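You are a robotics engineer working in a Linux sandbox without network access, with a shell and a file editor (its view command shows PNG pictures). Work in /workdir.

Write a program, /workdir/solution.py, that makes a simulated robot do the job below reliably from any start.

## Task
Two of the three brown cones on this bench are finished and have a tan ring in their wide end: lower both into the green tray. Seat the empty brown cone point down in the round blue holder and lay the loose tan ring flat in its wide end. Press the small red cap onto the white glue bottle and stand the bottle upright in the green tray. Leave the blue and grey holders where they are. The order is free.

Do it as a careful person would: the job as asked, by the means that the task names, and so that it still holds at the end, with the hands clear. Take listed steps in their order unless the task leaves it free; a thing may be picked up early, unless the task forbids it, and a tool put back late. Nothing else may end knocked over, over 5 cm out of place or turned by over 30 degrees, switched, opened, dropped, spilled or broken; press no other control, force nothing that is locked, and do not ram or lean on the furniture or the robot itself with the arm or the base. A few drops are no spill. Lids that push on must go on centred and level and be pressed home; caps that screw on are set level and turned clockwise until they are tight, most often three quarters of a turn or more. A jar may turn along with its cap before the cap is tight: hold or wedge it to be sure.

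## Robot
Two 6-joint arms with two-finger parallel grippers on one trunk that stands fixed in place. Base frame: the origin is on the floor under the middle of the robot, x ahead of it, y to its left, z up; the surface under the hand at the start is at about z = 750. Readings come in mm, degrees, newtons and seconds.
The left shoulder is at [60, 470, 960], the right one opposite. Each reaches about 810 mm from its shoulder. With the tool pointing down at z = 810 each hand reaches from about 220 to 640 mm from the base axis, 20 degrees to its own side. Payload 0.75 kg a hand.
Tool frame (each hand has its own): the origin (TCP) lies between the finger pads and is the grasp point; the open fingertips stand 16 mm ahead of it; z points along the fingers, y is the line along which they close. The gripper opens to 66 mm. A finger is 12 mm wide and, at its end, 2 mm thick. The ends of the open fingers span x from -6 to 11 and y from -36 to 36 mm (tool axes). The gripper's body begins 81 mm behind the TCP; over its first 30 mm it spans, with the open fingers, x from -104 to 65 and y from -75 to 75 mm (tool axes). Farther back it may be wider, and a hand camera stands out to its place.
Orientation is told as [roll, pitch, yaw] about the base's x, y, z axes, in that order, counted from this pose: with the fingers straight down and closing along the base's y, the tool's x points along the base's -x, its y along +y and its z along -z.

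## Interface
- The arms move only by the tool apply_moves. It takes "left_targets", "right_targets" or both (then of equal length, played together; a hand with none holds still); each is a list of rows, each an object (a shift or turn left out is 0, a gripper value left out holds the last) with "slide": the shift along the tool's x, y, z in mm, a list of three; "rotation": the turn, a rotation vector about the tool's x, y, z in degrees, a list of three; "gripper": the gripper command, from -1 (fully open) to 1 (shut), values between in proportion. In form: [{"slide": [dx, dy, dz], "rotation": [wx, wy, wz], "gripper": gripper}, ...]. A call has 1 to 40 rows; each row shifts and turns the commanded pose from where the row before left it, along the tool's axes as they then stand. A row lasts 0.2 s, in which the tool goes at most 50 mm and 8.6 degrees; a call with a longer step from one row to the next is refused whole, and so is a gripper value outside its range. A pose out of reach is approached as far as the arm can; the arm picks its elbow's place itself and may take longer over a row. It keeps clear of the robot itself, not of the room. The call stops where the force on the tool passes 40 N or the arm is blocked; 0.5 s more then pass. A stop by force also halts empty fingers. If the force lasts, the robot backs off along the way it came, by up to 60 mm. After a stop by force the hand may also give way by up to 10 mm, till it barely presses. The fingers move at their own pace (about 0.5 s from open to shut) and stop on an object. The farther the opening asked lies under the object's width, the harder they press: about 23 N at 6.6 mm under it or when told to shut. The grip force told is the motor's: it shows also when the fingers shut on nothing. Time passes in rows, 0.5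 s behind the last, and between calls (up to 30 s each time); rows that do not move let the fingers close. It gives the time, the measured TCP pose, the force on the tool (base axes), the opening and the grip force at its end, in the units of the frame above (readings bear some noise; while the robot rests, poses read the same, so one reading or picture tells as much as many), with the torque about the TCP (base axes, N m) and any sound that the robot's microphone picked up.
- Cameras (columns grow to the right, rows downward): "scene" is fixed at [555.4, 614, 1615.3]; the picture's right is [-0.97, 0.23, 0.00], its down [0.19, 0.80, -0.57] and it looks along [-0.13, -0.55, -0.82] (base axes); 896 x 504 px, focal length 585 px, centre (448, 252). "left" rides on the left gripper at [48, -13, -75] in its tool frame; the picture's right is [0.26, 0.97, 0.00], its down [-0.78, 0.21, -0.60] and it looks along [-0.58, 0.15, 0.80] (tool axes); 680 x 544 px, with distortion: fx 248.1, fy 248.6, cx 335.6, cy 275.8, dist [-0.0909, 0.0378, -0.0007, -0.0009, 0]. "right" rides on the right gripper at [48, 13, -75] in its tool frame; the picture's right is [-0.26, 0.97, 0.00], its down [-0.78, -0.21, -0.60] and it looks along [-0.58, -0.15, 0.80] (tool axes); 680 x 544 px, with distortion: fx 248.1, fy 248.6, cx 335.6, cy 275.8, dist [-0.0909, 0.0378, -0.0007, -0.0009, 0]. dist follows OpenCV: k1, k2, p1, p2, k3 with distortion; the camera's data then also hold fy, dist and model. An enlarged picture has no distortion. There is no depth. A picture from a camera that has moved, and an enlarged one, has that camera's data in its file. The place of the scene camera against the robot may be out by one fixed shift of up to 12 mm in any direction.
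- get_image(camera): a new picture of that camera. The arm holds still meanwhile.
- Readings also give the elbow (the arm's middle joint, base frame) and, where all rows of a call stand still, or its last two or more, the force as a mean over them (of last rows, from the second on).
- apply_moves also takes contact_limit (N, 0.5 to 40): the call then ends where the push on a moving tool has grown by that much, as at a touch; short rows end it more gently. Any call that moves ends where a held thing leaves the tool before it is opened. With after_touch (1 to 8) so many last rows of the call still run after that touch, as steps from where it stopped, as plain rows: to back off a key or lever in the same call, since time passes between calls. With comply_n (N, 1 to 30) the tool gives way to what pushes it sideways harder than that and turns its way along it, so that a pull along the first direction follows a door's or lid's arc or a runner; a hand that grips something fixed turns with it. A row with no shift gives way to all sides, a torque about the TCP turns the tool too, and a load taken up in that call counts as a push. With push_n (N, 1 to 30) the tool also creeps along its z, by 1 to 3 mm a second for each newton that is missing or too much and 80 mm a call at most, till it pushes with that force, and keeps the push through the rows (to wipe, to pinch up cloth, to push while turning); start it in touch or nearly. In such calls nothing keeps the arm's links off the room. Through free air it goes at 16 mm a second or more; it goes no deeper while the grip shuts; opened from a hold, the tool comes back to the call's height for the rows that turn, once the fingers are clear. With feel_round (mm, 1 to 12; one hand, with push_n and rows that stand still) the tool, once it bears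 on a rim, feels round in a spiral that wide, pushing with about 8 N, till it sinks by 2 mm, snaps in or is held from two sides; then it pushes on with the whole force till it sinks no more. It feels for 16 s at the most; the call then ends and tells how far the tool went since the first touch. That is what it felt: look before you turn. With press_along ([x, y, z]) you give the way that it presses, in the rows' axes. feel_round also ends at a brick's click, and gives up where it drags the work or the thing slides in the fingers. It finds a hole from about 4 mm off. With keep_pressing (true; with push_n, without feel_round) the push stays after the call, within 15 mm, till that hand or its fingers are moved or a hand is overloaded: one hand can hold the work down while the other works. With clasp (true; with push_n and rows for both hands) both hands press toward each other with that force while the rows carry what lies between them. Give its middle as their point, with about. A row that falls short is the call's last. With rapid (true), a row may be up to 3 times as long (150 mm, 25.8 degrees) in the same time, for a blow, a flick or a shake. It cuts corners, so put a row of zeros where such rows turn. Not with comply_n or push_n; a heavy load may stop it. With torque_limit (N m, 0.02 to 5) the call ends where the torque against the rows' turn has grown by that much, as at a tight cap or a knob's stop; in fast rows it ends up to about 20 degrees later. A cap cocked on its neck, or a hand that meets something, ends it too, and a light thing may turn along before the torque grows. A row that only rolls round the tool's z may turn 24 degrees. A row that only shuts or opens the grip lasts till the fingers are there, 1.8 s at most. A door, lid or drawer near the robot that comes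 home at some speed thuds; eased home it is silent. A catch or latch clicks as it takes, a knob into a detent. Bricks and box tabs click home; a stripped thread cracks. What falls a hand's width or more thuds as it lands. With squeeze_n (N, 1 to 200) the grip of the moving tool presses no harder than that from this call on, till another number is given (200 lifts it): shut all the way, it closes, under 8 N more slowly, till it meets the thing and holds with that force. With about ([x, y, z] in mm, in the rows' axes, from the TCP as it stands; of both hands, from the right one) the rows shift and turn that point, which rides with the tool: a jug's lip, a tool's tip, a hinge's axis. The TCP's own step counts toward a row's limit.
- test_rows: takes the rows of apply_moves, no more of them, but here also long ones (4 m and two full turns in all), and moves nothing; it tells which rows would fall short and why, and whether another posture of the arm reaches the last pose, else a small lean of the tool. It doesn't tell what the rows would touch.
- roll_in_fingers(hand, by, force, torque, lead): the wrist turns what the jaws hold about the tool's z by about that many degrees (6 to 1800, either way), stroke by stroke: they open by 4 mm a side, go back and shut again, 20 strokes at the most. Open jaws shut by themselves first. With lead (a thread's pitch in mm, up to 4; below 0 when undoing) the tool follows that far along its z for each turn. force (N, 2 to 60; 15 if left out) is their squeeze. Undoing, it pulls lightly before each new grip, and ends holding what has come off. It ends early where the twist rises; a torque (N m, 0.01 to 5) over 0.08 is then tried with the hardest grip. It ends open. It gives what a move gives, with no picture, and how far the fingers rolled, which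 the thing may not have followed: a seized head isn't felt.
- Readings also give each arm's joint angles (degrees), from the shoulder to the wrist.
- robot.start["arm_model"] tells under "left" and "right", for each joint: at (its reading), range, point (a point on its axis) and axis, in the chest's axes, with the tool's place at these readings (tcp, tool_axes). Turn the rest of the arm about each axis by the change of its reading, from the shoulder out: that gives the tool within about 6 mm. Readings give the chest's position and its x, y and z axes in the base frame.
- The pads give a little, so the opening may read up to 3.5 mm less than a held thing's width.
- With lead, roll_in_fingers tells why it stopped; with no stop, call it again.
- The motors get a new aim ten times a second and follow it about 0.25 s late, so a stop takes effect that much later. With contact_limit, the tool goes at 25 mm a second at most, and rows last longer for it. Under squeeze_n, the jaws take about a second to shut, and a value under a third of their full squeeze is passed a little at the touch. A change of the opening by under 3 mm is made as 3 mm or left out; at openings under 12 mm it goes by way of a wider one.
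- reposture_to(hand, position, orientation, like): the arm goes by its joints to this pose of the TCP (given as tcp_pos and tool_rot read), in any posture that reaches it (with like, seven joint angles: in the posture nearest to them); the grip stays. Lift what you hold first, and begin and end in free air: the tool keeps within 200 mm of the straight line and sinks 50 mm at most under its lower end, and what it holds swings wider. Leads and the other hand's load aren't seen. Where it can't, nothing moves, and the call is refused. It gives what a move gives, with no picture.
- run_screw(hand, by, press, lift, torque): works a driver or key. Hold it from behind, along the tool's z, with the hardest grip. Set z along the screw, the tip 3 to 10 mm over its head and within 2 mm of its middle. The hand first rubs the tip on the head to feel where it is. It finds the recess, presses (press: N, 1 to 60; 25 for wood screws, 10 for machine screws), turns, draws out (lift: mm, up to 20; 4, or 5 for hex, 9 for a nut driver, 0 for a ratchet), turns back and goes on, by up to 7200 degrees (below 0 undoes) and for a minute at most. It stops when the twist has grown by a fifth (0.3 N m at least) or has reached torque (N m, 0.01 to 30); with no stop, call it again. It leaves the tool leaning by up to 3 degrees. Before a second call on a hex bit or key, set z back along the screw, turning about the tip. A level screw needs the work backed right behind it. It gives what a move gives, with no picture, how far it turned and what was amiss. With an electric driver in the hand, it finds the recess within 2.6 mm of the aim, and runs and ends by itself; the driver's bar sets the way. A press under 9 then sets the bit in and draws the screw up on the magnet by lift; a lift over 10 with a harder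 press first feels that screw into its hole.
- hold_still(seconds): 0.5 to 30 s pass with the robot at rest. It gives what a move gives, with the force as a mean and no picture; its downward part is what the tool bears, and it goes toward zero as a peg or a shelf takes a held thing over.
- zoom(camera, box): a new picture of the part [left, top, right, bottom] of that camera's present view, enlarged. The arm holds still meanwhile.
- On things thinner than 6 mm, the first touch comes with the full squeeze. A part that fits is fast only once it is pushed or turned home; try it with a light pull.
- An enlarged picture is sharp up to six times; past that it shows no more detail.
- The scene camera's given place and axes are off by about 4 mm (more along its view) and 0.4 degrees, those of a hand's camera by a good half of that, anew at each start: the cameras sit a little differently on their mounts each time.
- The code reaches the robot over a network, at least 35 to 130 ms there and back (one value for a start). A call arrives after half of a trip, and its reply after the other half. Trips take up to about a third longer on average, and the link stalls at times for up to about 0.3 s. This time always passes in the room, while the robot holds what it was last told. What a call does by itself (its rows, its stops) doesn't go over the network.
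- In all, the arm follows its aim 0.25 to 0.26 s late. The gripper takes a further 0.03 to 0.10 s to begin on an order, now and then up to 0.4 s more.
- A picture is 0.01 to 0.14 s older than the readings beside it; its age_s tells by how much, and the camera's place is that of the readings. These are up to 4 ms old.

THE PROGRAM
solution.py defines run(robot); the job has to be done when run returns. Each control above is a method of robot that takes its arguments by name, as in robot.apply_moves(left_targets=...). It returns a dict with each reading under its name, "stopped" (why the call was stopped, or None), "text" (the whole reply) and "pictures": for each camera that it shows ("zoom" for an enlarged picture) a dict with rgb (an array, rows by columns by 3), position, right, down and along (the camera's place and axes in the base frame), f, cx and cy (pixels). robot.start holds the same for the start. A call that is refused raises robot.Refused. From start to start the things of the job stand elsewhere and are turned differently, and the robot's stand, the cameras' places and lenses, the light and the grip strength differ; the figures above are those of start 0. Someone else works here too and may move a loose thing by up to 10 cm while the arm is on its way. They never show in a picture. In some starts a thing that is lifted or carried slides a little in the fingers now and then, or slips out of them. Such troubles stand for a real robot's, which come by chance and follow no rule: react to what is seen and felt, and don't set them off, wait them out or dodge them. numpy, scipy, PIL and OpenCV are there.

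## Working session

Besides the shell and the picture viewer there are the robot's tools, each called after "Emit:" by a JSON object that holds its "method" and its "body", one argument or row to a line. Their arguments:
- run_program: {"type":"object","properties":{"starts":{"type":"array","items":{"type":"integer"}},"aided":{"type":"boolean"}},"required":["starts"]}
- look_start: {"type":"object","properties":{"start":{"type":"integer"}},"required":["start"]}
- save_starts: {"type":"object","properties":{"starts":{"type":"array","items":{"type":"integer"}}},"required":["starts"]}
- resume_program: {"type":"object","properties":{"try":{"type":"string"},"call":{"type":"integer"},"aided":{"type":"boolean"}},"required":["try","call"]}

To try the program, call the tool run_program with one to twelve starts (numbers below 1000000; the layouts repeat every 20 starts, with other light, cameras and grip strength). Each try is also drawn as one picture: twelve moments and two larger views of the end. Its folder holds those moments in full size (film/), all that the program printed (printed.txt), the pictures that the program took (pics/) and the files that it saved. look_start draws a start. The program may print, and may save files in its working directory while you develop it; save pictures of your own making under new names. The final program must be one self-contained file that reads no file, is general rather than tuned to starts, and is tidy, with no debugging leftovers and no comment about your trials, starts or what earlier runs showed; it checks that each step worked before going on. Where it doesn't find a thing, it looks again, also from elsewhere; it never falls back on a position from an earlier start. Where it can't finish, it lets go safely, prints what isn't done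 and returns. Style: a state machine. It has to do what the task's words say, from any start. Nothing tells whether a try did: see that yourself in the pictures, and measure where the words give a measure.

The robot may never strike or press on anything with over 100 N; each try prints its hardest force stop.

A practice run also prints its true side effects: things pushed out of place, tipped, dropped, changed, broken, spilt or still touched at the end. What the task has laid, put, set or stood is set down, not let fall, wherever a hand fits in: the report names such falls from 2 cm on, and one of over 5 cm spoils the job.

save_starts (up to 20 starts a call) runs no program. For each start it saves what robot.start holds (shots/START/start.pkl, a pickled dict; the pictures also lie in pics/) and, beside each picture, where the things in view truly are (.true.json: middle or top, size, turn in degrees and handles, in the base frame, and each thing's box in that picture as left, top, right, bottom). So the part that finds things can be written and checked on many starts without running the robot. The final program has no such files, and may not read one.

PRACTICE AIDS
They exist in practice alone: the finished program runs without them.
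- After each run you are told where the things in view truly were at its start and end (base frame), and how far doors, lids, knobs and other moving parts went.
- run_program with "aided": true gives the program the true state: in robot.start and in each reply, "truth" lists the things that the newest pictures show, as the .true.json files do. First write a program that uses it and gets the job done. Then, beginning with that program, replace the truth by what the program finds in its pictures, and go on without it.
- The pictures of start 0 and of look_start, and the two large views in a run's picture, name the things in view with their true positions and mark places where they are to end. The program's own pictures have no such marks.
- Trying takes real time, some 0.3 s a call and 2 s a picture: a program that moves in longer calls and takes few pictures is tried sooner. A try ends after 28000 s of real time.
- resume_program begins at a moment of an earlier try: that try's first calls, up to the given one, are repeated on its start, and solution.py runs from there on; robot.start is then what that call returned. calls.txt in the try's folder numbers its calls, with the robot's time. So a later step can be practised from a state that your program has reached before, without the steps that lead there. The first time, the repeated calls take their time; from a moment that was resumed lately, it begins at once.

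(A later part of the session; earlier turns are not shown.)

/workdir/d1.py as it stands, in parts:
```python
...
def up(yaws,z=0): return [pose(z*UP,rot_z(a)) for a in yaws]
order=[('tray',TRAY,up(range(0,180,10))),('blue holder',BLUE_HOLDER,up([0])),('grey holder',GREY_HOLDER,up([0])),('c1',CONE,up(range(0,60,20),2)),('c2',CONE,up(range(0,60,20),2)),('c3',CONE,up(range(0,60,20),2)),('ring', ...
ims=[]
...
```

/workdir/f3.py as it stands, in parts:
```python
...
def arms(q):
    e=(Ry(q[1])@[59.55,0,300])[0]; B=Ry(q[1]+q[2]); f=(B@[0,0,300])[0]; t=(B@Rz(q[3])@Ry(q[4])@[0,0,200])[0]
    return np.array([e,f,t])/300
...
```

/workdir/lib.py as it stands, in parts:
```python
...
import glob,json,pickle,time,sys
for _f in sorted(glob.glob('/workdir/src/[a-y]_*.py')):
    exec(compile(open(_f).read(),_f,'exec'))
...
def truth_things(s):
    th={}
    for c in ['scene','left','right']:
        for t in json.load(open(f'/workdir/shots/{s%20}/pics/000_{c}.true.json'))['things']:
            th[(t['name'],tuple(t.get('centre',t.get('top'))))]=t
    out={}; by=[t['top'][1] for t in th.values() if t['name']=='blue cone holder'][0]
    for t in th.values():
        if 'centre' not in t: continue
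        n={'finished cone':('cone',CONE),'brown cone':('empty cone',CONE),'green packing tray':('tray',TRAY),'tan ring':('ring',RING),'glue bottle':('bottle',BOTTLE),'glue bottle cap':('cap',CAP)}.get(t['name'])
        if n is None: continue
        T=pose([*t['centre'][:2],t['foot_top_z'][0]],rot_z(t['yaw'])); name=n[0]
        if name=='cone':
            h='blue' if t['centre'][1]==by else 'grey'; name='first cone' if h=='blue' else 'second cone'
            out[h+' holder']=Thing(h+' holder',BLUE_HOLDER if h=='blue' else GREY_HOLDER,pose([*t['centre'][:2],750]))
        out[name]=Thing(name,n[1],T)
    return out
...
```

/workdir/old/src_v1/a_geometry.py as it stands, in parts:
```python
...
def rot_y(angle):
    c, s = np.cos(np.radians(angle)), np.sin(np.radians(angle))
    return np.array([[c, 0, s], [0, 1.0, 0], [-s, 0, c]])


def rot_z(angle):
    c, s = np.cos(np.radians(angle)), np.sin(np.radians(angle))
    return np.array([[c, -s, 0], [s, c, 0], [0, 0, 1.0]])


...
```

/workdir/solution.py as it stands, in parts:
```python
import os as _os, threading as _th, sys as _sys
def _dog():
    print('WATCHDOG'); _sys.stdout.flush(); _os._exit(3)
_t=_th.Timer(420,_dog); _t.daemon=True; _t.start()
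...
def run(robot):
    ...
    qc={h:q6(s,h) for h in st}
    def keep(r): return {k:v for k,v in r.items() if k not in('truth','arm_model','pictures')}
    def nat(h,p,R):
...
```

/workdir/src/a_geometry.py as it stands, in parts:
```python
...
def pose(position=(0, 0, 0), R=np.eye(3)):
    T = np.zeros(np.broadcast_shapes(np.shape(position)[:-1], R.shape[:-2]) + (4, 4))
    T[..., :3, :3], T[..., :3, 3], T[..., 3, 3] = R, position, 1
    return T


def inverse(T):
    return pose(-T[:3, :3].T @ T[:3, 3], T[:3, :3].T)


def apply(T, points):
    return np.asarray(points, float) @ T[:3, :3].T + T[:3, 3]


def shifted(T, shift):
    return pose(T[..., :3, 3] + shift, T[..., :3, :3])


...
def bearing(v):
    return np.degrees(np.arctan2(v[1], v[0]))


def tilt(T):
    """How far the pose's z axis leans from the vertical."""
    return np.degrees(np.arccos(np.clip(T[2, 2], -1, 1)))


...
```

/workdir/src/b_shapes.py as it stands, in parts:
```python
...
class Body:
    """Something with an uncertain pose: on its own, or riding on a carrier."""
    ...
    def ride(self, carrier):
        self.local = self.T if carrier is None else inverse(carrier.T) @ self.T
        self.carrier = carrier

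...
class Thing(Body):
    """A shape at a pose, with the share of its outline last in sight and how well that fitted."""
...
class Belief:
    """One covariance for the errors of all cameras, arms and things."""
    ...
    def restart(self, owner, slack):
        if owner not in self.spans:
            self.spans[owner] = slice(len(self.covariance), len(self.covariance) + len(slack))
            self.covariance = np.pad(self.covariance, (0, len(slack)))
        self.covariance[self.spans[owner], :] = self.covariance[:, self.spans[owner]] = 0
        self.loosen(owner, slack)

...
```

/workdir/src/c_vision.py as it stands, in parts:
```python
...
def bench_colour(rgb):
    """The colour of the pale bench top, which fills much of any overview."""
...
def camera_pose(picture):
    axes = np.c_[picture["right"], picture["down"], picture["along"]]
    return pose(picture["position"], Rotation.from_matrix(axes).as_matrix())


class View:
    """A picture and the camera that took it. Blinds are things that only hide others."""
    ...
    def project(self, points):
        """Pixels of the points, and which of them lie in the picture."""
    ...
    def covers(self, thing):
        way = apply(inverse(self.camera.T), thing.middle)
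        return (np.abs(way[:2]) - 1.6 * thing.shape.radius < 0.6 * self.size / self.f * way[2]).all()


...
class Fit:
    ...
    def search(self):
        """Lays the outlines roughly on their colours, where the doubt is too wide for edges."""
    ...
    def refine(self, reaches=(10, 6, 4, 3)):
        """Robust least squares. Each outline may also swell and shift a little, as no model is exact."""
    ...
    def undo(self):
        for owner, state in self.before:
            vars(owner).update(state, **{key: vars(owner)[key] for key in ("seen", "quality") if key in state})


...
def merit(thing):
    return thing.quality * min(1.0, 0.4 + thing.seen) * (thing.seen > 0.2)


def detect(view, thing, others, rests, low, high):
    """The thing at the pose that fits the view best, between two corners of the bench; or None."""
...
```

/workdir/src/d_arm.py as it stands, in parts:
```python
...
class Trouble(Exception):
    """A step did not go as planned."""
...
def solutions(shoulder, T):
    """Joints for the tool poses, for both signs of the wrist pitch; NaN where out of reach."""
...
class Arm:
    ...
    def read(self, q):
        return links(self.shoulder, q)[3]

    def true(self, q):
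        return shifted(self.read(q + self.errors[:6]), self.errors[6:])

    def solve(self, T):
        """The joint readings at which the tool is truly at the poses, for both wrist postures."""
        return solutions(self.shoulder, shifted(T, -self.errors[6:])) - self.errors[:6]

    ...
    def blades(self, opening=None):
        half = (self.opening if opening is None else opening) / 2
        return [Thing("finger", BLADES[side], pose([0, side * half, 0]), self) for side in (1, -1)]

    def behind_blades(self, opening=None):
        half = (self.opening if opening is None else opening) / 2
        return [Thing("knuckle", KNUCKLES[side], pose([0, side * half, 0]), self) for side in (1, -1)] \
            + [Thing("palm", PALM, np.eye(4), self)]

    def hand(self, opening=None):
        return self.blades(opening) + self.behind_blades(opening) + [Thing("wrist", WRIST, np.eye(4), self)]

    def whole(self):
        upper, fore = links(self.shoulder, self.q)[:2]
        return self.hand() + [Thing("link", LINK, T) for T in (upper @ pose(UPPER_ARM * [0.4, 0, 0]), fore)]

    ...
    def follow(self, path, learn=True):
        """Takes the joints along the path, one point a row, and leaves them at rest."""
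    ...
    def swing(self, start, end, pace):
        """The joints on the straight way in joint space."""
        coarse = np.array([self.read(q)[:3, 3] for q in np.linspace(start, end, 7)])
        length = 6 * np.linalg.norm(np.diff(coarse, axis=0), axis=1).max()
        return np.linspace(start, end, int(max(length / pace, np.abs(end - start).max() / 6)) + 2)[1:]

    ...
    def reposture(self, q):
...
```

```bash
cd /workdir; cat > src/e_world.py <<'EOF'
# ---------------------------------------------------------------- what is on the bench

BENCH_LOW, BENCH_HIGH = np.array([280.0, -560.0]), np.array([800.0, 560.0])
SCENE_SLACK = np.array([8.0, 8.0, 8.0, 0.4, 0.4, 0.4])
RESTING_SLACK = np.array([8.0, 8.0, 0.3, 0.3, 0.3, 10.0])
CONE_SEAT = 4.0
CONE_SLOPE = 18.5
FINGER_TIP = np.array([4.0, 0.0, 16.3])


def resting(shape, R, turns):
    """The shape lying on the level with these axes, its middle over the origin, at each turn."""
    T = pose(-R @ shape.centre, R)
    return list(pose(R=rot_z(np.array(turns))) @ shifted(T, -apply(T, shape.points)[:, 2].min() * UP))


def grips(headings, dips, height, depth, cost=0.0):
    """Tool poses in a thing's frame, with the fingertips that deep past its axis at that height."""
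    axes = [aim(heading, dip) for heading in headings for dip in dips]
    return [(pose(height * UP - R @ (FINGER_TIP - depth * UP), R), cost) for R in axes]


class Kind:
    """How a kind of thing rests, as it should and after a fall, and how it is taken."""

    def __init__(self, shape, usual, fallen, sure, grips=(), opening=FULLY_OPEN, widths=(0, 0), standoff=0, lift=0):
        self.shape, self.usual, self.fallen, self.sure = shape, usual, fallen, sure
        self.grips, self.grip_costs = np.array([g[0] for g in grips]), np.array([g[1] for g in grips])
        self.opening, self.widths, self.standoff, self.lift = opening, widths, standoff, lift


ALL_ROUND, SIXTH = range(0, 360, 15), range(0, 60, 20)
UPRIGHT, OVER = np.eye(3), rot_x(180)
CONES = Kind(
    CONE, resting(CONE, UPRIGHT, SIXTH),
    resting(CONE, rot_y(90 - CONE_SLOPE) @ rot_z(-30), ALL_ROUND) + resting(CONE, OVER, SIXTH), 0.55,
    grips(range(0, 360, 60), (20,), 62, 12) + grips(range(0, 360, 60), (14, 26), 62, 12, 1.0)
    + grips(range(30, 360, 60), (-15, 0, 15, 25, 40, 140, 155, 165, 180, 195), 55, 10, 8.0),
    widths=(34, 62), standoff=90, lift=65)
KINDS = {
    "tray": Kind(TRAY, resting(TRAY, UPRIGHT, range(0, 180, 10)), [], 0.4),
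    "blue holder": Kind(BLUE_HOLDER, [np.eye(4)], [], 0.5),
    "grey holder": Kind(GREY_HOLDER, [np.eye(4)], [], 0.55),
    "first cone": CONES,
    "second cone": CONES,
    "empty cone": CONES,
    "ring": Kind(
        RING, resting(RING, UPRIGHT, SIXTH), resting(RING, OVER, SIXTH), 0.6,
        sum((grips(range(0, 360, 60), (dip,), 14.7, 5, abs(dip - 90) / 10) for dip in range(50, 131, 10)), []),
        widths=(52, 62), standoff=55, lift=40),
    "cap": Kind(
        CAP, [np.eye(4)], resting(CAP, rot_y(92.4), ALL_ROUND), 0.7,
        sum((grips(ALL_ROUND, (dip,), 23, 8, abs(dip - 80) / 15) for dip in (50, 60, 70, 80, 90, 105)), [])
        + grips(ALL_ROUND, (30, 45, 135, 150), 20, 2.5, 8.0),
        opening=36, widths=(5, 15), standoff=60, lift=40),
    "bottle": Kind(
        BOTTLE, resting(BOTTLE, UPRIGHT, range(0, 180, 45)), resting(BOTTLE, rot_x(90), ALL_ROUND), 0.65,
        grips((0, 180), (30, 40, 50, 58), 40, 12) + grips((90, 270), (30, 40, 50, 58), 38, 12, 2.0)
        + grips((90, 270), (25, 35, 45, 135, 145), 36, 7, 8.0),
        opening=58, widths=(14, 37), standoff=75, lift=40),
}


class World:
    """The things found so far, and the cameras that keep them up to date."""

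    def __init__(self, robot):
        self.robot, self.belief, self.things = robot, Belief(), {}
        self.arms = {side: Arm(robot, side, self.belief) for side in ("left", "right")}
        self.scene = Body(camera_pose(robot.start["pictures"]["scene"]))
        self.belief.restart(self.scene, SCENE_SLACK)
        self.white = {name: bench_colour(picture["rgb"]) for name, picture in robot.start["pictures"].items()}

    def view(self, name, picture=None):
        picture = picture or self.robot.get_image(camera=name)["pictures"][name]
        own = self.arms.get(name)
        blinds = sum((arm.behind_blades() if arm is own else arm.whole() for arm in self.arms.values()), [])
        return View(picture, own.camera if own else self.scene, self.white[name], blinds + (own.blades() if own else []))

    def floor(self, point):
        """The height of what a thing at this point would rest on."""
        tray = self.things.get("tray")
        if tray and (np.abs(apply(inverse(tray.T), point)[:2]) < TRAY_FLOOR[:2]).all():
            return BENCH_Z + TRAY_FLOOR[2]
        return BENCH_Z

    def holder_at(self, point):
        holders = [t for t in self.things.values() if t.shape in (BLUE_HOLDER, GREY_HOLDER)]
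        return next((t for t in holders if np.linalg.norm((t.position - point)[:2]) < 20), None)

    def put(self, thing, slack=RESTING_SLACK):
        """Enters the thing as resting on the bench, in the tray or in a holder."""
        holder = thing.shape is CONE and tilt(thing.T) < 30 and self.holder_at(thing.middle)
        level = BENCH_Z + CONE_SEAT if holder else BENCH_Z if thing.shape is TRAY else self.floor(thing.middle)
        thing.ride(None)
        thing.local = shifted(thing.T, (level - apply(thing.T, thing.shape.points)[:, 2].min()) * UP)
        self.things[thing.name] = thing
        self.belief.restart(thing, np.maximum(slack, [0, 0, 1, 1.5, 1.5, 0]) if holder else slack)

    def update(self, view):
        """Corrects everything by the view, leaving out what is not where it was thought to be."""
        things = [t for t in self.things.values() if view.covers(t)]
        arm = view.camera.carrier
        fingers = [b for b in view.blinds if b.name == "finger" and b.carrier is arm and not arm.held]
        for _ in range(2):
            fit = Fit(self.belief, view, things + fingers, self.things.values())
            fit.search()
            fit.search()
            fit.refine()
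            astray = [t for t in things if t.seen > 0.15 and t.quality < 0.35]
            if not astray:
                break
            fit.undo()
            things = [t for t in things if t not in astray]
        else:
            return
        fit.keep()

    def find(self, view, name, rests, low=BENCH_LOW, high=BENCH_HIGH):
        """Looks for the thing in the view and adopts a find that beats what was known."""
        kind = KINDS[name]
        thing = self.things.get(name) or Thing(name, kind.shape, np.eye(4))
        others = [t for t in self.things.values() if t.carrier is not thing]
        found = detect(view, thing, others, rests, low, high)
        if found is None or merit(found) < max(kind.sure, merit(thing) + 0.15):
            return False
        thing.local, thing.carrier = found.T, None
        self.put(thing)
        fit = Fit(self.belief, view, [thing], self.things.values())
        fit.refine()
        fit.keep()
        return True


EOF
cat > src/f_plan.py <<'EOF'
# ---------------------------------------------------------------- planning

ROOMY = 35.0


class Obstacles:
    """What a moving hand has to keep clear of. Fingers and load may come close to the things aimed at."""

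    def __init__(self, world, arm, aimed_at=(), carried=()):
        things = [t for t in world.things.values() if t not in carried and t.carrier not in carried]
        things += [part for other in world.arms.values() if other is not arm for part in other.hand()]
        clouds = [(t, apply(t.T, t.shape.cloud)) for t in things]
        self.cloud = np.vstack([cloud for _, cloud in clouds])
        self.beside = np.vstack([cloud for t, cloud in clouds if t not in aimed_at and t.carrier not in aimed_at])
        self.world = world

    def room(self, solids, T):
        """How much room the solids, posed in the tool frame, have with the tool at T."""
        room = ROOMY
        for solid in solids:
            S = T @ solid.local
            points = apply(S, solid.shape.points)
            fine = solid.name == "finger" or solid.shape.colour != "black"
            cloud = self.beside if fine else self.cloud
            cloud = cloud[(np.abs(cloud - apply(S, solid.centre)) < solid.shape.radius + ROOMY).all(1)]
            cloud = apply(inverse(S), cloud)
            gap = min(PLATFORM.gap(points, ROOMY), *(part.gap(cloud, ROOMY) for part in solid.shape.parts))
            above = points[:, 2].min() - self.world.floor(points[points[:, 2].argmin()])
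            room = min(room, gap + 4 * fine, above + 8 * fine)
        return room


def load_of(world, thing, grip):
    """The thing and what rides on it, as solids in the tool frame."""
    riders = [t for t in world.things.values() if t.carrier is thing]
    return [thing.at(inverse(grip))] + [t.at(inverse(grip) @ t.local) for t in riders]


def postures(arm, poses):
    """The best joints for each run of tool poses, and how awkward they are (infinite if unusable)."""
    q = arm.solve(poses)
    usable = ((q > LOWEST_JOINTS) & (q < HIGHEST_JOINTS)).all((-1, -2)) \
        & (np.abs(q[..., 4]) > SINGULAR_PITCH).all(-1) & (np.ptp(q, axis=-2) < 50).all(-1)
    cost = (0.15 * np.maximum(70 - q[..., 2], 0) + 0.25 * np.maximum(28 - np.abs(q[..., 4]), 0)
            + 0.01 * np.abs(q[..., 3]) + 0.05 * np.maximum(np.abs(q[..., 3]) - 100, 0) + 0.005 * np.abs(q[..., 5]))
    cost = np.where(usable, cost.max(-1), np.inf)
    best = cost.argmin(0), np.arange(len(poses))
    return q[best], cost[best]


def backed(T, distance):
    return shifted(T, -distance * T[..., :3, 2])


def cramp(room):
    return np.inf if room < 6 else 0.2 * max(25 - room, 0) + 0.6 * max(12 - room, 0)


def raised(arm, q, height):
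    """The joints with the shoulder drawn back until the tool is at least that high."""
    for lift in range(0, 60, 2):
        lifted = q - lift * np.eye(6)[1]
        if arm.true(lifted)[2, 3] >= height:
            break
    return lifted


def travel(world, arm, goal):
    """Takes the arm to these joints: up, across above everything, and down."""
    carried = [arm.held] if arm.held else []
    solids = arm.hand() + (load_of(world, arm.held, inverse(arm.held.local)) if arm.held else [])
    obstacles = Obstacles(world, arm, carried=carried)
    for height in range(900, 1200, 30):
        start, end = raised(arm, arm.q, height), raised(arm, goal, height)
        across = arm.swing(start, end, 40)
        smooth = arm.in_step and (np.vstack([start, across])[:, 4] * np.sign(end[4]) > 0.7 * SINGULAR_PITCH).all()
        if (smooth or height >= 960) and all(obstacles.room(solids, arm.true(q)) >= 30 for q in across):
            break
    else:
        raise Trouble("no clear way")
    up, down = arm.swing(arm.q, start, 30), arm.swing(end, goal, 25)
    if smooth:
        arm.follow(np.vstack([up, across, down]))
    else:
        if start[1] < arm.q[1]:
            arm.follow(up)
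        arm.reposture(end)
        if end[1] < goal[1]:
            arm.follow(down)


def park(world, arm):
    """Folds the arm back over the robot's own platform, out of the way and out of the picture."""
    T = pose(arm.shoulder + 265 * level(-60 * arm.outward) + 90 * UP, aim(-60 * arm.outward, 85))
    goal = solutions(arm.shoulder, T)[0]
    if np.abs(goal - arm.q).max() > 5:
        travel(world, arm, goal)


def lookout(world, point, turn=0):
    """An arm and its joints from which its camera overlooks the point."""
    options = []
    for arm in world.arms.values():
        axes = [aim(bearing(point - arm.shoulder) + turn, dip) for dip in (68, 60, 75, 25)]
        poses = np.array([[backed(pose(point + 40 * UP, R), 180 / -R[2, 2])] for R in axes])
        q, cost = postures(arm, poses)
        cost = cost + np.arange(len(axes)) + np.linalg.norm(point - arm.shoulder) / 100
        options.append((cost.min(), arm, q[cost.argmin(), 0]))
    cost, arm, q = min(options, key=lambda option: option[0])
    if np.isinf(cost):
        raise Trouble("no view of that place")
    return arm, q


EOF
cat > build.py <<'EOF'
import sys,glob,ast
dev=sys.argv[1:] 
src=''.join(open(f).read() for f in sorted(glob.glob('/workdir/src/[a-y]_*.py')))
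src=src.rstrip('\n')+'\n'
if dev:
    src="import os\nos.environ['OPENBLAS_NUM_THREADS']='1'\n"+src+'\n'+open('/workdir/watchdog.txt').read().replace('LIMIT',dev[0])+''.join(open(f).read() for f in dev[1:])
ast.parse(src); open('/workdir/solution.py','w').write(src); print(len(src.split('\n')),'lines')
EOF
cat > dev_survey.py <<'EOF'
import pickle,time
def run(robot):
    np.set_printoptions(precision=2,suppress=True,linewidth=190)
    w=World(robot); log=[]
    def state(): return {h:dict(a.reply,pictures=None,truth=None) for h,a in w.arms.items()}
    def pic(c): 
        r=robot.get_image(camera=c); log.append((c,state(),{k:v for k,v in r['pictures'][c].items() if k!='rgb'}))
    try:
        for a in w.arms.values():
            park(w,a)
        pic('scene')
        blue=np.array([t['top'] for t in robot.start['truth'] if t['name']=='blue cone holder'][0],float)
        v=w.view('scene',robot.start['pictures']['scene']); uv=v.project(np.array([blue+[20,-170,40]]))[0][0]
        l,t=np.clip(uv-[150,84],0,[896-300,504-168]); r=robot.zoom(camera='scene',box=[int(l),int(t),int(l)+300,int(t)+168])
        for dy in (-80,-260):
            a,q=lookout(w,blue+[30,dy,0])
            for o in w.arms.values():
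                if o is not a: park(w,o)
            travel(w,a,q); print(a.side,q.round(),(a.q-q).round(2)); pic(a.side)
    finally:
        pickle.dump(log,open('log.pkl','wb'))
EOF
python build.py 400 dev_survey.py; grep -n "while" solution.py
```

```text
1170 lines
```

Emit:
{"method": "run_program", "body": {
  "starts": [0,3,4,7,8,12,13,14,16,19],
  "aided": true
}}

```text
start 0: the program ran to its end; ended at 13 s after 9 calls; force stops 0; side effects: none; picture: runs/007_start0/film.png
truly, at the start (base frame, mm): finished cone middle [405.0, 243.0, 804.0], turned -90.0 degrees; green packing tray middle [620.0, 93.0, 775.0], turned -90.0 degrees; finished cone middle [450.0, -97.0, 804.0], turned -90.0 degrees; brown cone middle [636.0, 342.0, 799.0], turned -152.0 degrees; blue cone holder top [405.0, 243.0, 755.0], turned -90.0 degrees; tan ring middle [374.0, 381.0, 758.0], turned -14.0 degrees; glue bottle middle [395.0, -4.0, 804.0], turned 101.0 degrees; green packing tray top [620.0, 93.0, 754.0], turned -90.0 degrees; cone holder middle [450.0, -97.0, 776.0], turned -90.0 degrees; glue bottle cap middle [400.0, -180.0, 767.0], turned -90.0 degrees; cone holder middle [405.0, 243.0, 776.0], turned -90.0 degrees; marker pen middle [700.0, -157.0, 759.0], turned -90.0 degrees
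truly, at the end (base frame, mm): finished cone middle [405.0, 243.0, 804.0], turned -90.0 degrees; green packing tray middle [620.0, 93.0, 775.0], turned -90.0 degrees; finished cone middle [450.0, -97.0, 804.0], turned -90.0 degrees; brown cone middle [636.0, 342.0, 799.0], turned -152.0 degrees; blue cone holder top [405.0, 243.0, 755.0], turned -90.0 degrees; tan ring middle [374.0, 381.0, 758.0], turned -14.0 degrees; glue bottle middle [395.0, -4.0, 804.0], turned 101.0 degrees; green packing tray top [620.0, 93.0, 754.0], turned -90.0 degrees; cone holder middle [450.0, -97.0, 776.0], turned -90.0 degrees; glue bottle cap middle [400.0, -180.0, 767.0], turned -90.0 degrees; cone holder middle [405.0, 243.0, 776.0], turned -90.0 degrees; marker pen middle [700.0, -157.0, 759.0], turned -90.0 degrees
left [-39.  -1. 111.   0.  48.  -0.] [-0.12 -0.29  0.16 -0.06  0.23  0.41]
right [50. 18. 85. -0. 55. -0.] [-0.11 -0.95  0.88  0.22  0.07 -0.33]

start 3: the program ran to its end; ended at 10 s after 8 calls; force stops 0; side effects: none; picture: runs/007_start3/film.png
truly, at the start (base frame, mm): finished cone middle [405.0, 16.0, 804.0], turned -90.0 degrees; green packing tray middle [620.0, -134.0, 775.0], turned -90.0 degrees; finished cone middle [450.0, -324.0, 804.0], turned -90.0 degrees; brown cone middle [497.0, 139.0, 799.0], turned -68.0 degrees; blue cone holder top [405.0, 16.0, 755.0], turned -90.0 degrees; tan ring middle [384.0, 232.0, 758.0], turned 37.0 degrees; glue bottle middle [400.0, -219.0, 804.0], turned -179.0 degrees; green packing tray top [620.0, -134.0, 754.0], turned -90.0 degrees; glue bottle cap middle [400.0, -80.0, 767.0], turned -90.0 degrees; cone holder middle [450.0, -324.0, 776.0], turned -90.0 degrees; cone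 holder middle [405.0, 16.0, 776.0], turned -90.0 degrees
truly, at the end (base frame, mm): finished cone middle [405.0, 16.0, 804.0], turned -90.0 degrees; green packing tray middle [620.0, -134.0, 775.0], turned -90.0 degrees; finished cone middle [450.0, -324.0, 804.0], turned -90.0 degrees; brown cone middle [497.0, 139.0, 799.0], turned -68.0 degrees; blue cone holder top [405.0, 16.0, 755.0], turned -90.0 degrees; tan ring middle [384.0, 232.0, 758.0], turned 37.0 degrees; glue bottle middle [400.0, -219.0, 804.0], turned -179.0 degrees; green packing tray top [620.0, -134.0, 754.0], turned -90.0 degrees; cone holder middle [450.0, -324.0, 776.0], turned -90.0 degrees; glue bottle cap middle [400.0, -80.0, 767.0], turned -90.0 degrees; cone holder middle [405.0, 16.0, 776.0], turned -90.0 degrees; marker pen middle [700.0, -384.0, 759.0], turned -90.0 degrees
right [47. 11. 95. -0. 52.  0.] [ 0.24 -0.52  0.2   0.16  0.52  0.09]
right [ 31.  -9. 120.   0.  47.  -0.] [ 0.21  0.86 -0.37 -0.26  0.02  0.16]

start 4: the program ran to its end; ended at 10 s after 8 calls; force stops 0; side effects: none; picture: runs/007_start4/film.png
truly, at the start (base frame, mm): finished cone middle [405.0, -87.0, 804.0], turned -90.0 degrees; green packing tray middle [649.0, -215.0, 775.0], turned 178.0 degrees; finished cone middle [450.0, -427.0, 804.0], turned -90.0 degrees; brown cone middle [568.0, 49.0, 799.0], turned -82.0 degrees; blue cone holder top [405.0, -87.0, 755.0], turned -90.0 degrees; tan ring middle [421.0, 118.0, 758.0], turned -143.0 degrees; glue bottle middle [400.0, -315.0, 804.0], turned -90.0 degrees; green packing tray top [649.0, -215.0, 754.0], turned 178.0 degrees; cone holder middle [405.0, -87.0, 776.0], turned -90.0 degrees; glue bottle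 cap middle [400.0, -180.0, 767.0], turned -90.0 degrees
truly, at the end (base frame, mm): finished cone middle [405.0, -87.0, 804.0], turned -90.0 degrees; green packing tray middle [649.0, -215.0, 775.0], turned 178.0 degrees; finished cone middle [450.0, -427.0, 804.0], turned -90.0 degrees; brown cone middle [568.0, 49.0, 799.0], turned -82.0 degrees; blue cone holder top [405.0, -87.0, 755.0], turned -90.0 degrees; tan ring middle [421.0, 118.0, 758.0], turned -143.0 degrees; glue bottle middle [400.0, -315.0, 804.0], turned -90.0 degrees; green packing tray top [649.0, -215.0, 754.0], turned 178.0 degrees; cone holder middle [450.0, -427.0, 776.0], turned -90.0 degrees; glue bottle cap middle [400.0, -180.0, 767.0], turned -90.0 degrees; cone holder middle [405.0, -87.0, 776.0], turned -90.0 degrees; marker pen middle [700.0, -487.0, 759.0], turned -90.0 degrees
right [ 39.  -1. 111.   0.  48.  -0.] [ 0.01 -0.67  0.21  0.18  0.26  0.03]
right [ 18. -18. 128.   0.  48.   0.] [ 0.09  0.85 -0.45  0.01  0.   -0.04]

start 7: the program ran to its end; ended at 10 s after 8 calls; force stops 0; side effects: none; picture: runs/007_start7/film.png
truly, at the start (base frame, mm): finished cone middle [405.0, 23.0, 804.0], turned -90.0 degrees; green packing tray middle [620.0, -127.0, 775.0], turned -90.0 degrees; finished cone middle [450.0, -317.0, 804.0], turned -90.0 degrees; brown cone middle [598.0, 111.0, 799.0], turned 98.0 degrees; blue cone holder top [405.0, 23.0, 755.0], turned -90.0 degrees; tan ring middle [481.0, 235.0, 758.0], turned -14.0 degrees; glue bottle middle [424.0, -154.0, 804.0], turned -108.0 degrees; green packing tray top [620.0, -127.0, 754.0], turned -90.0 degrees; glue bottle cap middle [400.0, -80.0, 767.0], turned -90.0 degrees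; cone holder middle [450.0, -317.0, 776.0], turned -90.0 degrees; cone holder middle [405.0, 23.0, 776.0], turned -90.0 degrees
truly, at the end (base frame, mm): finished cone middle [405.0, 23.0, 804.0], turned -90.0 degrees; green packing tray middle [620.0, -127.0, 775.0], turned -90.0 degrees; finished cone middle [450.0, -317.0, 804.0], turned -90.0 degrees; brown cone middle [598.0, 111.0, 799.0], turned 98.0 degrees; blue cone holder top [405.0, 23.0, 755.0], turned -90.0 degrees; tan ring middle [481.0, 235.0, 758.0], turned -14.0 degrees; glue bottle middle [424.0, -154.0, 804.0], turned -108.0 degrees; green packing tray top [620.0, -127.0, 754.0], turned -90.0 degrees; cone holder middle [450.0, -317.0, 776.0], turned -90.0 degrees; glue bottle cap middle [400.0, -80.0, 767.0], turned -90.0 degrees; cone holder middle [405.0, 23.0, 776.0], turned -90.0 degrees; marker pen middle [700.0, -377.0, 759.0], turned -90.0 degrees
right [48. 12. 93.  0. 52. -0.] [-0.07 -0.39 -0.03  0.18  0.41 -0.21]
right [ 32.  -9. 119.   0.  47.  -0.] [ 0.66  0.58  0.06 -0.52 -0.24  0.83]

start 8: the program ran to its end; ended at 14 s after 9 calls; force stops 0; side effects: none; picture: runs/007_start8/film.png
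truly, at the start (base frame, mm): finished cone middle [405.0, 85.0, 804.0], turned -90.0 degrees; green packing tray middle [620.0, -65.0, 775.0], turned -90.0 degrees; finished cone middle [450.0, -255.0, 804.0], turned -90.0 degrees; brown cone middle [620.0, 152.0, 799.0], turned 131.0 degrees; blue cone holder top [405.0, 85.0, 755.0], turned -90.0 degrees; tan ring middle [496.0, 321.0, 758.0], turned 116.0 degrees; glue bottle middle [392.0, -78.0, 804.0], turned -3.0 degrees; green packing tray top [620.0, -65.0, 754.0], turned -90.0 degrees; cone holder middle [405.0, 85.0, 776.0], turned -90.0 degrees; cone holder middle [450.0, -255.0, 776.0], turned -90.0 degrees; glue bottle cap middle [400.0, 20.0, 767.0], turned -90.0 degrees
truly, at the end (base frame, mm): finished cone middle [405.0, 85.0, 804.0], turned -90.0 degrees; green packing tray middle [620.0, -65.0, 775.0], turned -90.0 degrees; finished cone middle [450.0, -255.0, 804.0], turned -90.0 degrees; brown cone middle [620.0, 152.0, 799.0], turned 131.0 degrees; blue cone holder top [405.0, 85.0, 755.0], turned -90.0 degrees; tan ring middle [496.0, 321.0, 758.0], turned 116.0 degrees; glue bottle middle [392.0, -78.0, 804.0], turned -3.0 degrees; green packing tray top [620.0, -65.0, 754.0], turned -90.0 degrees; cone holder middle [450.0, -255.0, 776.0], turned -90.0 degrees; glue bottle cap middle [400.0, 20.0, 767.0], turned -90.0 degrees; cone holder middle [405.0, 85.0, 776.0], turned -90.0 degrees; marker pen middle [700.0, -315.0, 759.0], turned -90.0 degrees
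left [-51.  20.  83.  -0.  56.   0.] [-0.22 -0.13 -0.43 -0.02  0.36 -0.2 ]
right [ 38.  -2. 112.   0.  48.  -0.] [ 0.02  0.07 -0.31  0.13  0.34 -0.07]

start 12: the program ran to its end; ended at 14 s after 9 calls; force stops 0; side effects: none; picture: runs/007_start12/film.png
truly, at the start (base frame, mm): finished cone middle [355.0, 168.0, 804.0], turned -90.0 degrees; green packing tray middle [570.0, 18.0, 775.0], turned -90.0 degrees; finished cone middle [400.0, -172.0, 804.0], turned -90.0 degrees; brown cone middle [635.0, 237.0, 799.0], turned 94.0 degrees; blue cone holder top [355.0, 168.0, 755.0], turned -90.0 degrees; tan ring middle [349.0, 270.0, 758.0], turned 103.0 degrees; glue bottle middle [341.0, -2.0, 804.0], turned -112.0 degrees; green packing tray top [570.0, 18.0, 754.0], turned -90.0 degrees; cone holder middle [400.0, -172.0, 776.0], turned -90.0 degrees; glue bottle cap middle [350.0, 70.0, 767.0], turned -90.0 degrees; cone holder middle [355.0, 168.0, 776.0], turned -90.0 degrees
truly, at the end (base frame, mm): finished cone middle [355.0, 168.0, 804.0], turned -90.0 degrees; green packing tray middle [570.0, 18.0, 775.0], turned -90.0 degrees; finished cone middle [400.0, -172.0, 804.0], turned -90.0 degrees; brown cone middle [635.0, 237.0, 799.0], turned 94.0 degrees; blue cone holder top [355.0, 168.0, 755.0], turned -90.0 degrees; tan ring middle [349.0, 270.0, 758.0], turned 103.0 degrees; glue bottle middle [341.0, -2.0, 804.0], turned -112.0 degrees; green packing tray top [570.0, 18.0, 754.0], turned -90.0 degrees; cone holder middle [400.0, -172.0, 776.0], turned -90.0 degrees; glue bottle cap middle [350.0, 70.0, 767.0], turned -90.0 degrees; cone holder middle [355.0, 168.0, 776.0], turned -90.0 degrees; marker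 pen middle [650.0, -232.0, 759.0], turned -90.0 degrees
left [-50.   2. 107.   0.  49.   0.] [-0.02 -0.42 -0.09 -0.17  0.72  0.18]
right [ 49.   2. 108.  -0.  49.   0.] [-0.13 -0.52  0.38  0.15  0.14 -0.12]

start 13: the program ran to its end; ended at 10 s after 8 calls; force stops 0; side effects: none; picture: runs/007_start13/film.png
truly, at the start (base frame, mm): finished cone middle [405.0, -9.0, 804.0], turned -90.0 degrees; green packing tray middle [667.0, -147.0, 775.0], turned -86.0 degrees; finished cone middle [450.0, -349.0, 804.0], turned -90.0 degrees; brown cone middle [525.0, 48.0, 799.0], turned 14.0 degrees; blue cone holder top [405.0, -9.0, 755.0], turned -90.0 degrees; tan ring middle [390.0, 196.0, 758.0], turned 135.0 degrees; glue bottle middle [425.0, -248.0, 804.0], turned 137.0 degrees; green packing tray top [667.0, -147.0, 754.0], turned -86.0 degrees; cone holder middle [405.0, -9.0, 776.0], turned -90.0 degrees; glue bottle cap middle [400.0, -80.0, 767.0], turned -90.0 degrees; cone holder middle [450.0, -349.0, 776.0], turned -90.0 degrees
truly, at the end (base frame, mm): finished cone middle [405.0, -9.0, 804.0], turned -90.0 degrees; green packing tray middle [667.0, -147.0, 775.0], turned -86.0 degrees; finished cone middle [450.0, -349.0, 804.0], turned -90.0 degrees; brown cone middle [525.0, 48.0, 799.0], turned 14.0 degrees; blue cone holder top [405.0, -9.0, 755.0], turned -90.0 degrees; tan ring middle [390.0, 196.0, 758.0], turned 135.0 degrees; glue bottle middle [425.0, -248.0, 804.0], turned 137.0 degrees; green packing tray top [667.0, -147.0, 754.0], turned -86.0 degrees; cone holder middle [450.0, -349.0, 776.0], turned -90.0 degrees; glue bottle cap middle [400.0, -80.0, 767.0], turned -90.0 degrees; cone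 holder middle [405.0, -9.0, 776.0], turned -90.0 degrees; marker pen middle [700.0, -409.0, 759.0], turned -90.0 degrees
right [45.  8. 99.  0. 51. -0.] [ 0.22 -0.89  0.49 -0.08  0.5   0.2 ]
right [ 28. -12. 122.  -0.  47.   0.] [ 0.04  0.81 -0.31  0.04 -0.   -0.11]

start 14: the program ran to its end; ended at 13 s after 9 calls; force stops 0; side effects: none; picture: runs/007_start14/film.png
truly, at the start (base frame, mm): finished cone middle [355.0, 167.0, 804.0], turned -90.0 degrees; green packing tray middle [570.0, 17.0, 775.0], turned -90.0 degrees; finished cone middle [400.0, -173.0, 804.0], turned -90.0 degrees; brown cone middle [541.0, 254.0, 799.0], turned -177.0 degrees; blue cone holder top [355.0, 167.0, 755.0], turned -90.0 degrees; tan ring middle [327.0, 286.0, 758.0], turned -162.0 degrees; glue bottle middle [332.0, 17.0, 804.0], turned 33.0 degrees; green packing tray top [570.0, 17.0, 754.0], turned -90.0 degrees; cone holder middle [355.0, 167.0, 776.0], turned -90.0 degrees; glue bottle cap middle [350.0, 70.0, 767.0], turned -90.0 degrees; cone holder middle [400.0, -173.0, 776.0], turned -90.0 degrees
truly, at the end (base frame, mm): finished cone middle [355.0, 167.0, 804.0], turned -90.0 degrees; green packing tray middle [570.0, 17.0, 775.0], turned -90.0 degrees; finished cone middle [400.0, -173.0, 804.0], turned -90.0 degrees; brown cone middle [541.0, 254.0, 799.0], turned -177.0 degrees; blue cone holder top [355.0, 167.0, 755.0], turned -90.0 degrees; tan ring middle [327.0, 286.0, 758.0], turned -162.0 degrees; glue bottle middle [332.0, 17.0, 804.0], turned 33.0 degrees; green packing tray top [570.0, 17.0, 754.0], turned -90.0 degrees; cone holder middle [400.0, -173.0, 776.0], turned -90.0 degrees; glue bottle cap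 middle [350.0, 70.0, 767.0], turned -90.0 degrees; cone holder middle [355.0, 167.0, 776.0], turned -90.0 degrees; marker pen middle [650.0, -233.0, 759.0], turned -90.0 degrees
left [-50.   2. 107.  -0.  49.   0.] [-0.2  -0.52  0.14  0.05  0.08 -0.12]
right [ 49.   1. 108.  -0.  49.  -0.] [ 0.15 -0.35  0.03 -0.08  0.32 -0.05]

start 16: the program ran to its end; ended at 10 s after 8 calls; force stops 0; side effects: none; picture: runs/007_start16/film.png
truly, at the start (base frame, mm): finished cone middle [405.0, 48.0, 804.0], turned -90.0 degrees; green packing tray middle [620.0, -102.0, 775.0], turned -90.0 degrees; finished cone middle [450.0, -292.0, 804.0], turned -90.0 degrees; brown cone middle [589.0, 148.0, 799.0], turned 6.0 degrees; blue cone holder top [405.0, 48.0, 755.0], turned -90.0 degrees; tan ring middle [461.0, 285.0, 758.0], turned -58.0 degrees; glue bottle middle [406.0, -200.0, 804.0], turned -148.0 degrees; green packing tray top [620.0, -102.0, 754.0], turned -90.0 degrees; cone holder middle [450.0, -292.0, 776.0], turned -90.0 degrees; glue bottle cap middle [400.0, -130.0, 767.0], turned -90.0 degrees; cone holder middle [405.0, 48.0, 776.0], turned -90.0 degrees; marker pen middle [700.0, -352.0, 759.0], turned -90.0 degrees
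truly, at the end (base frame, mm): finished cone middle [405.0, 48.0, 804.0], turned -90.0 degrees; green packing tray middle [620.0, -102.0, 775.0], turned -90.0 degrees; finished cone middle [450.0, -292.0, 804.0], turned -90.0 degrees; brown cone middle [589.0, 148.0, 799.0], turned 6.0 degrees; blue cone holder top [405.0, 48.0, 755.0], turned -90.0 degrees; tan ring middle [461.0, 285.0, 758.0], turned -58.0 degrees; glue bottle middle [406.0, -200.0, 804.0], turned -148.0 degrees; green packing tray top [620.0, -102.0, 754.0], turned -90.0 degrees; cone holder middle [450.0, -292.0, 776.0], turned -90.0 degrees; glue bottle cap middle [400.0, -130.0, 767.0], turned -90.0 degrees; cone holder middle [405.0, 48.0, 776.0], turned -90.0 degrees; marker pen middle [700.0, -352.0, 759.0], turned -90.0 degrees
right [49. 16. 88. -0. 54.  0.] [ 0.03 -0.56  0.12  0.06  0.45 -0.16]
right [ 35.  -6. 117.  -0.  48.   0.] [ 0.25  0.94 -0.44 -0.13  0.21  0.08]

start 19: the program ran to its end; ended at 10 s after 8 calls; force stops 0; side effects: none; picture: runs/007_start19/film.png
truly, at the start (base frame, mm): finished cone middle [405.0, 65.0, 804.0], turned -90.0 degrees; green packing tray middle [620.0, -85.0, 775.0], turned -90.0 degrees; finished cone middle [450.0, -275.0, 804.0], turned -90.0 degrees; brown cone middle [674.0, 119.0, 799.0], turned -123.0 degrees; blue cone holder top [405.0, 65.0, 755.0], turned -90.0 degrees; tan ring middle [509.0, 225.0, 758.0], turned -170.0 degrees; glue bottle middle [380.0, -59.0, 804.0], turned -46.0 degrees; green packing tray top [620.0, -85.0, 754.0], turned -90.0 degrees; glue bottle cap middle [400.0, -130.0, 767.0], turned -90.0 degrees; cone holder middle [405.0, 65.0, 776.0], turned -90.0 degrees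; cone holder middle [450.0, -275.0, 776.0], turned -90.0 degrees; marker pen middle [700.0, -335.0, 759.0], turned -90.0 degrees
truly, at the end (base frame, mm): finished cone middle [405.0, 65.0, 804.0], turned -90.0 degrees; green packing tray middle [620.0, -85.0, 775.0], turned -90.0 degrees; finished cone middle [450.0, -275.0, 804.0], turned -90.0 degrees; brown cone middle [674.0, 119.0, 799.0], turned -123.0 degrees; blue cone holder top [405.0, 65.0, 755.0], turned -90.0 degrees; tan ring middle [509.0, 225.0, 758.0], turned -170.0 degrees; glue bottle middle [380.0, -59.0, 804.0], turned -46.0 degrees; green packing tray top [620.0, -85.0, 754.0], turned -90.0 degrees; cone holder middle [450.0, -275.0, 776.0], turned -90.0 degrees; glue bottle cap middle [400.0, -130.0, 767.0], turned -90.0 degrees; cone holder middle [405.0, 65.0, 776.0], turned -90.0 degrees; marker pen middle [700.0, -335.0, 759.0], turned -90.0 degrees
right [51. 18. 85.  0. 55.  0.] [ 0.17 -0.18 -0.38 -0.11  0.66  0.04]
right [ 36.  -4. 115.   0.  48.  -0.] [-0.01  0.65 -0.03  0.04 -0.12 -0.35]
```

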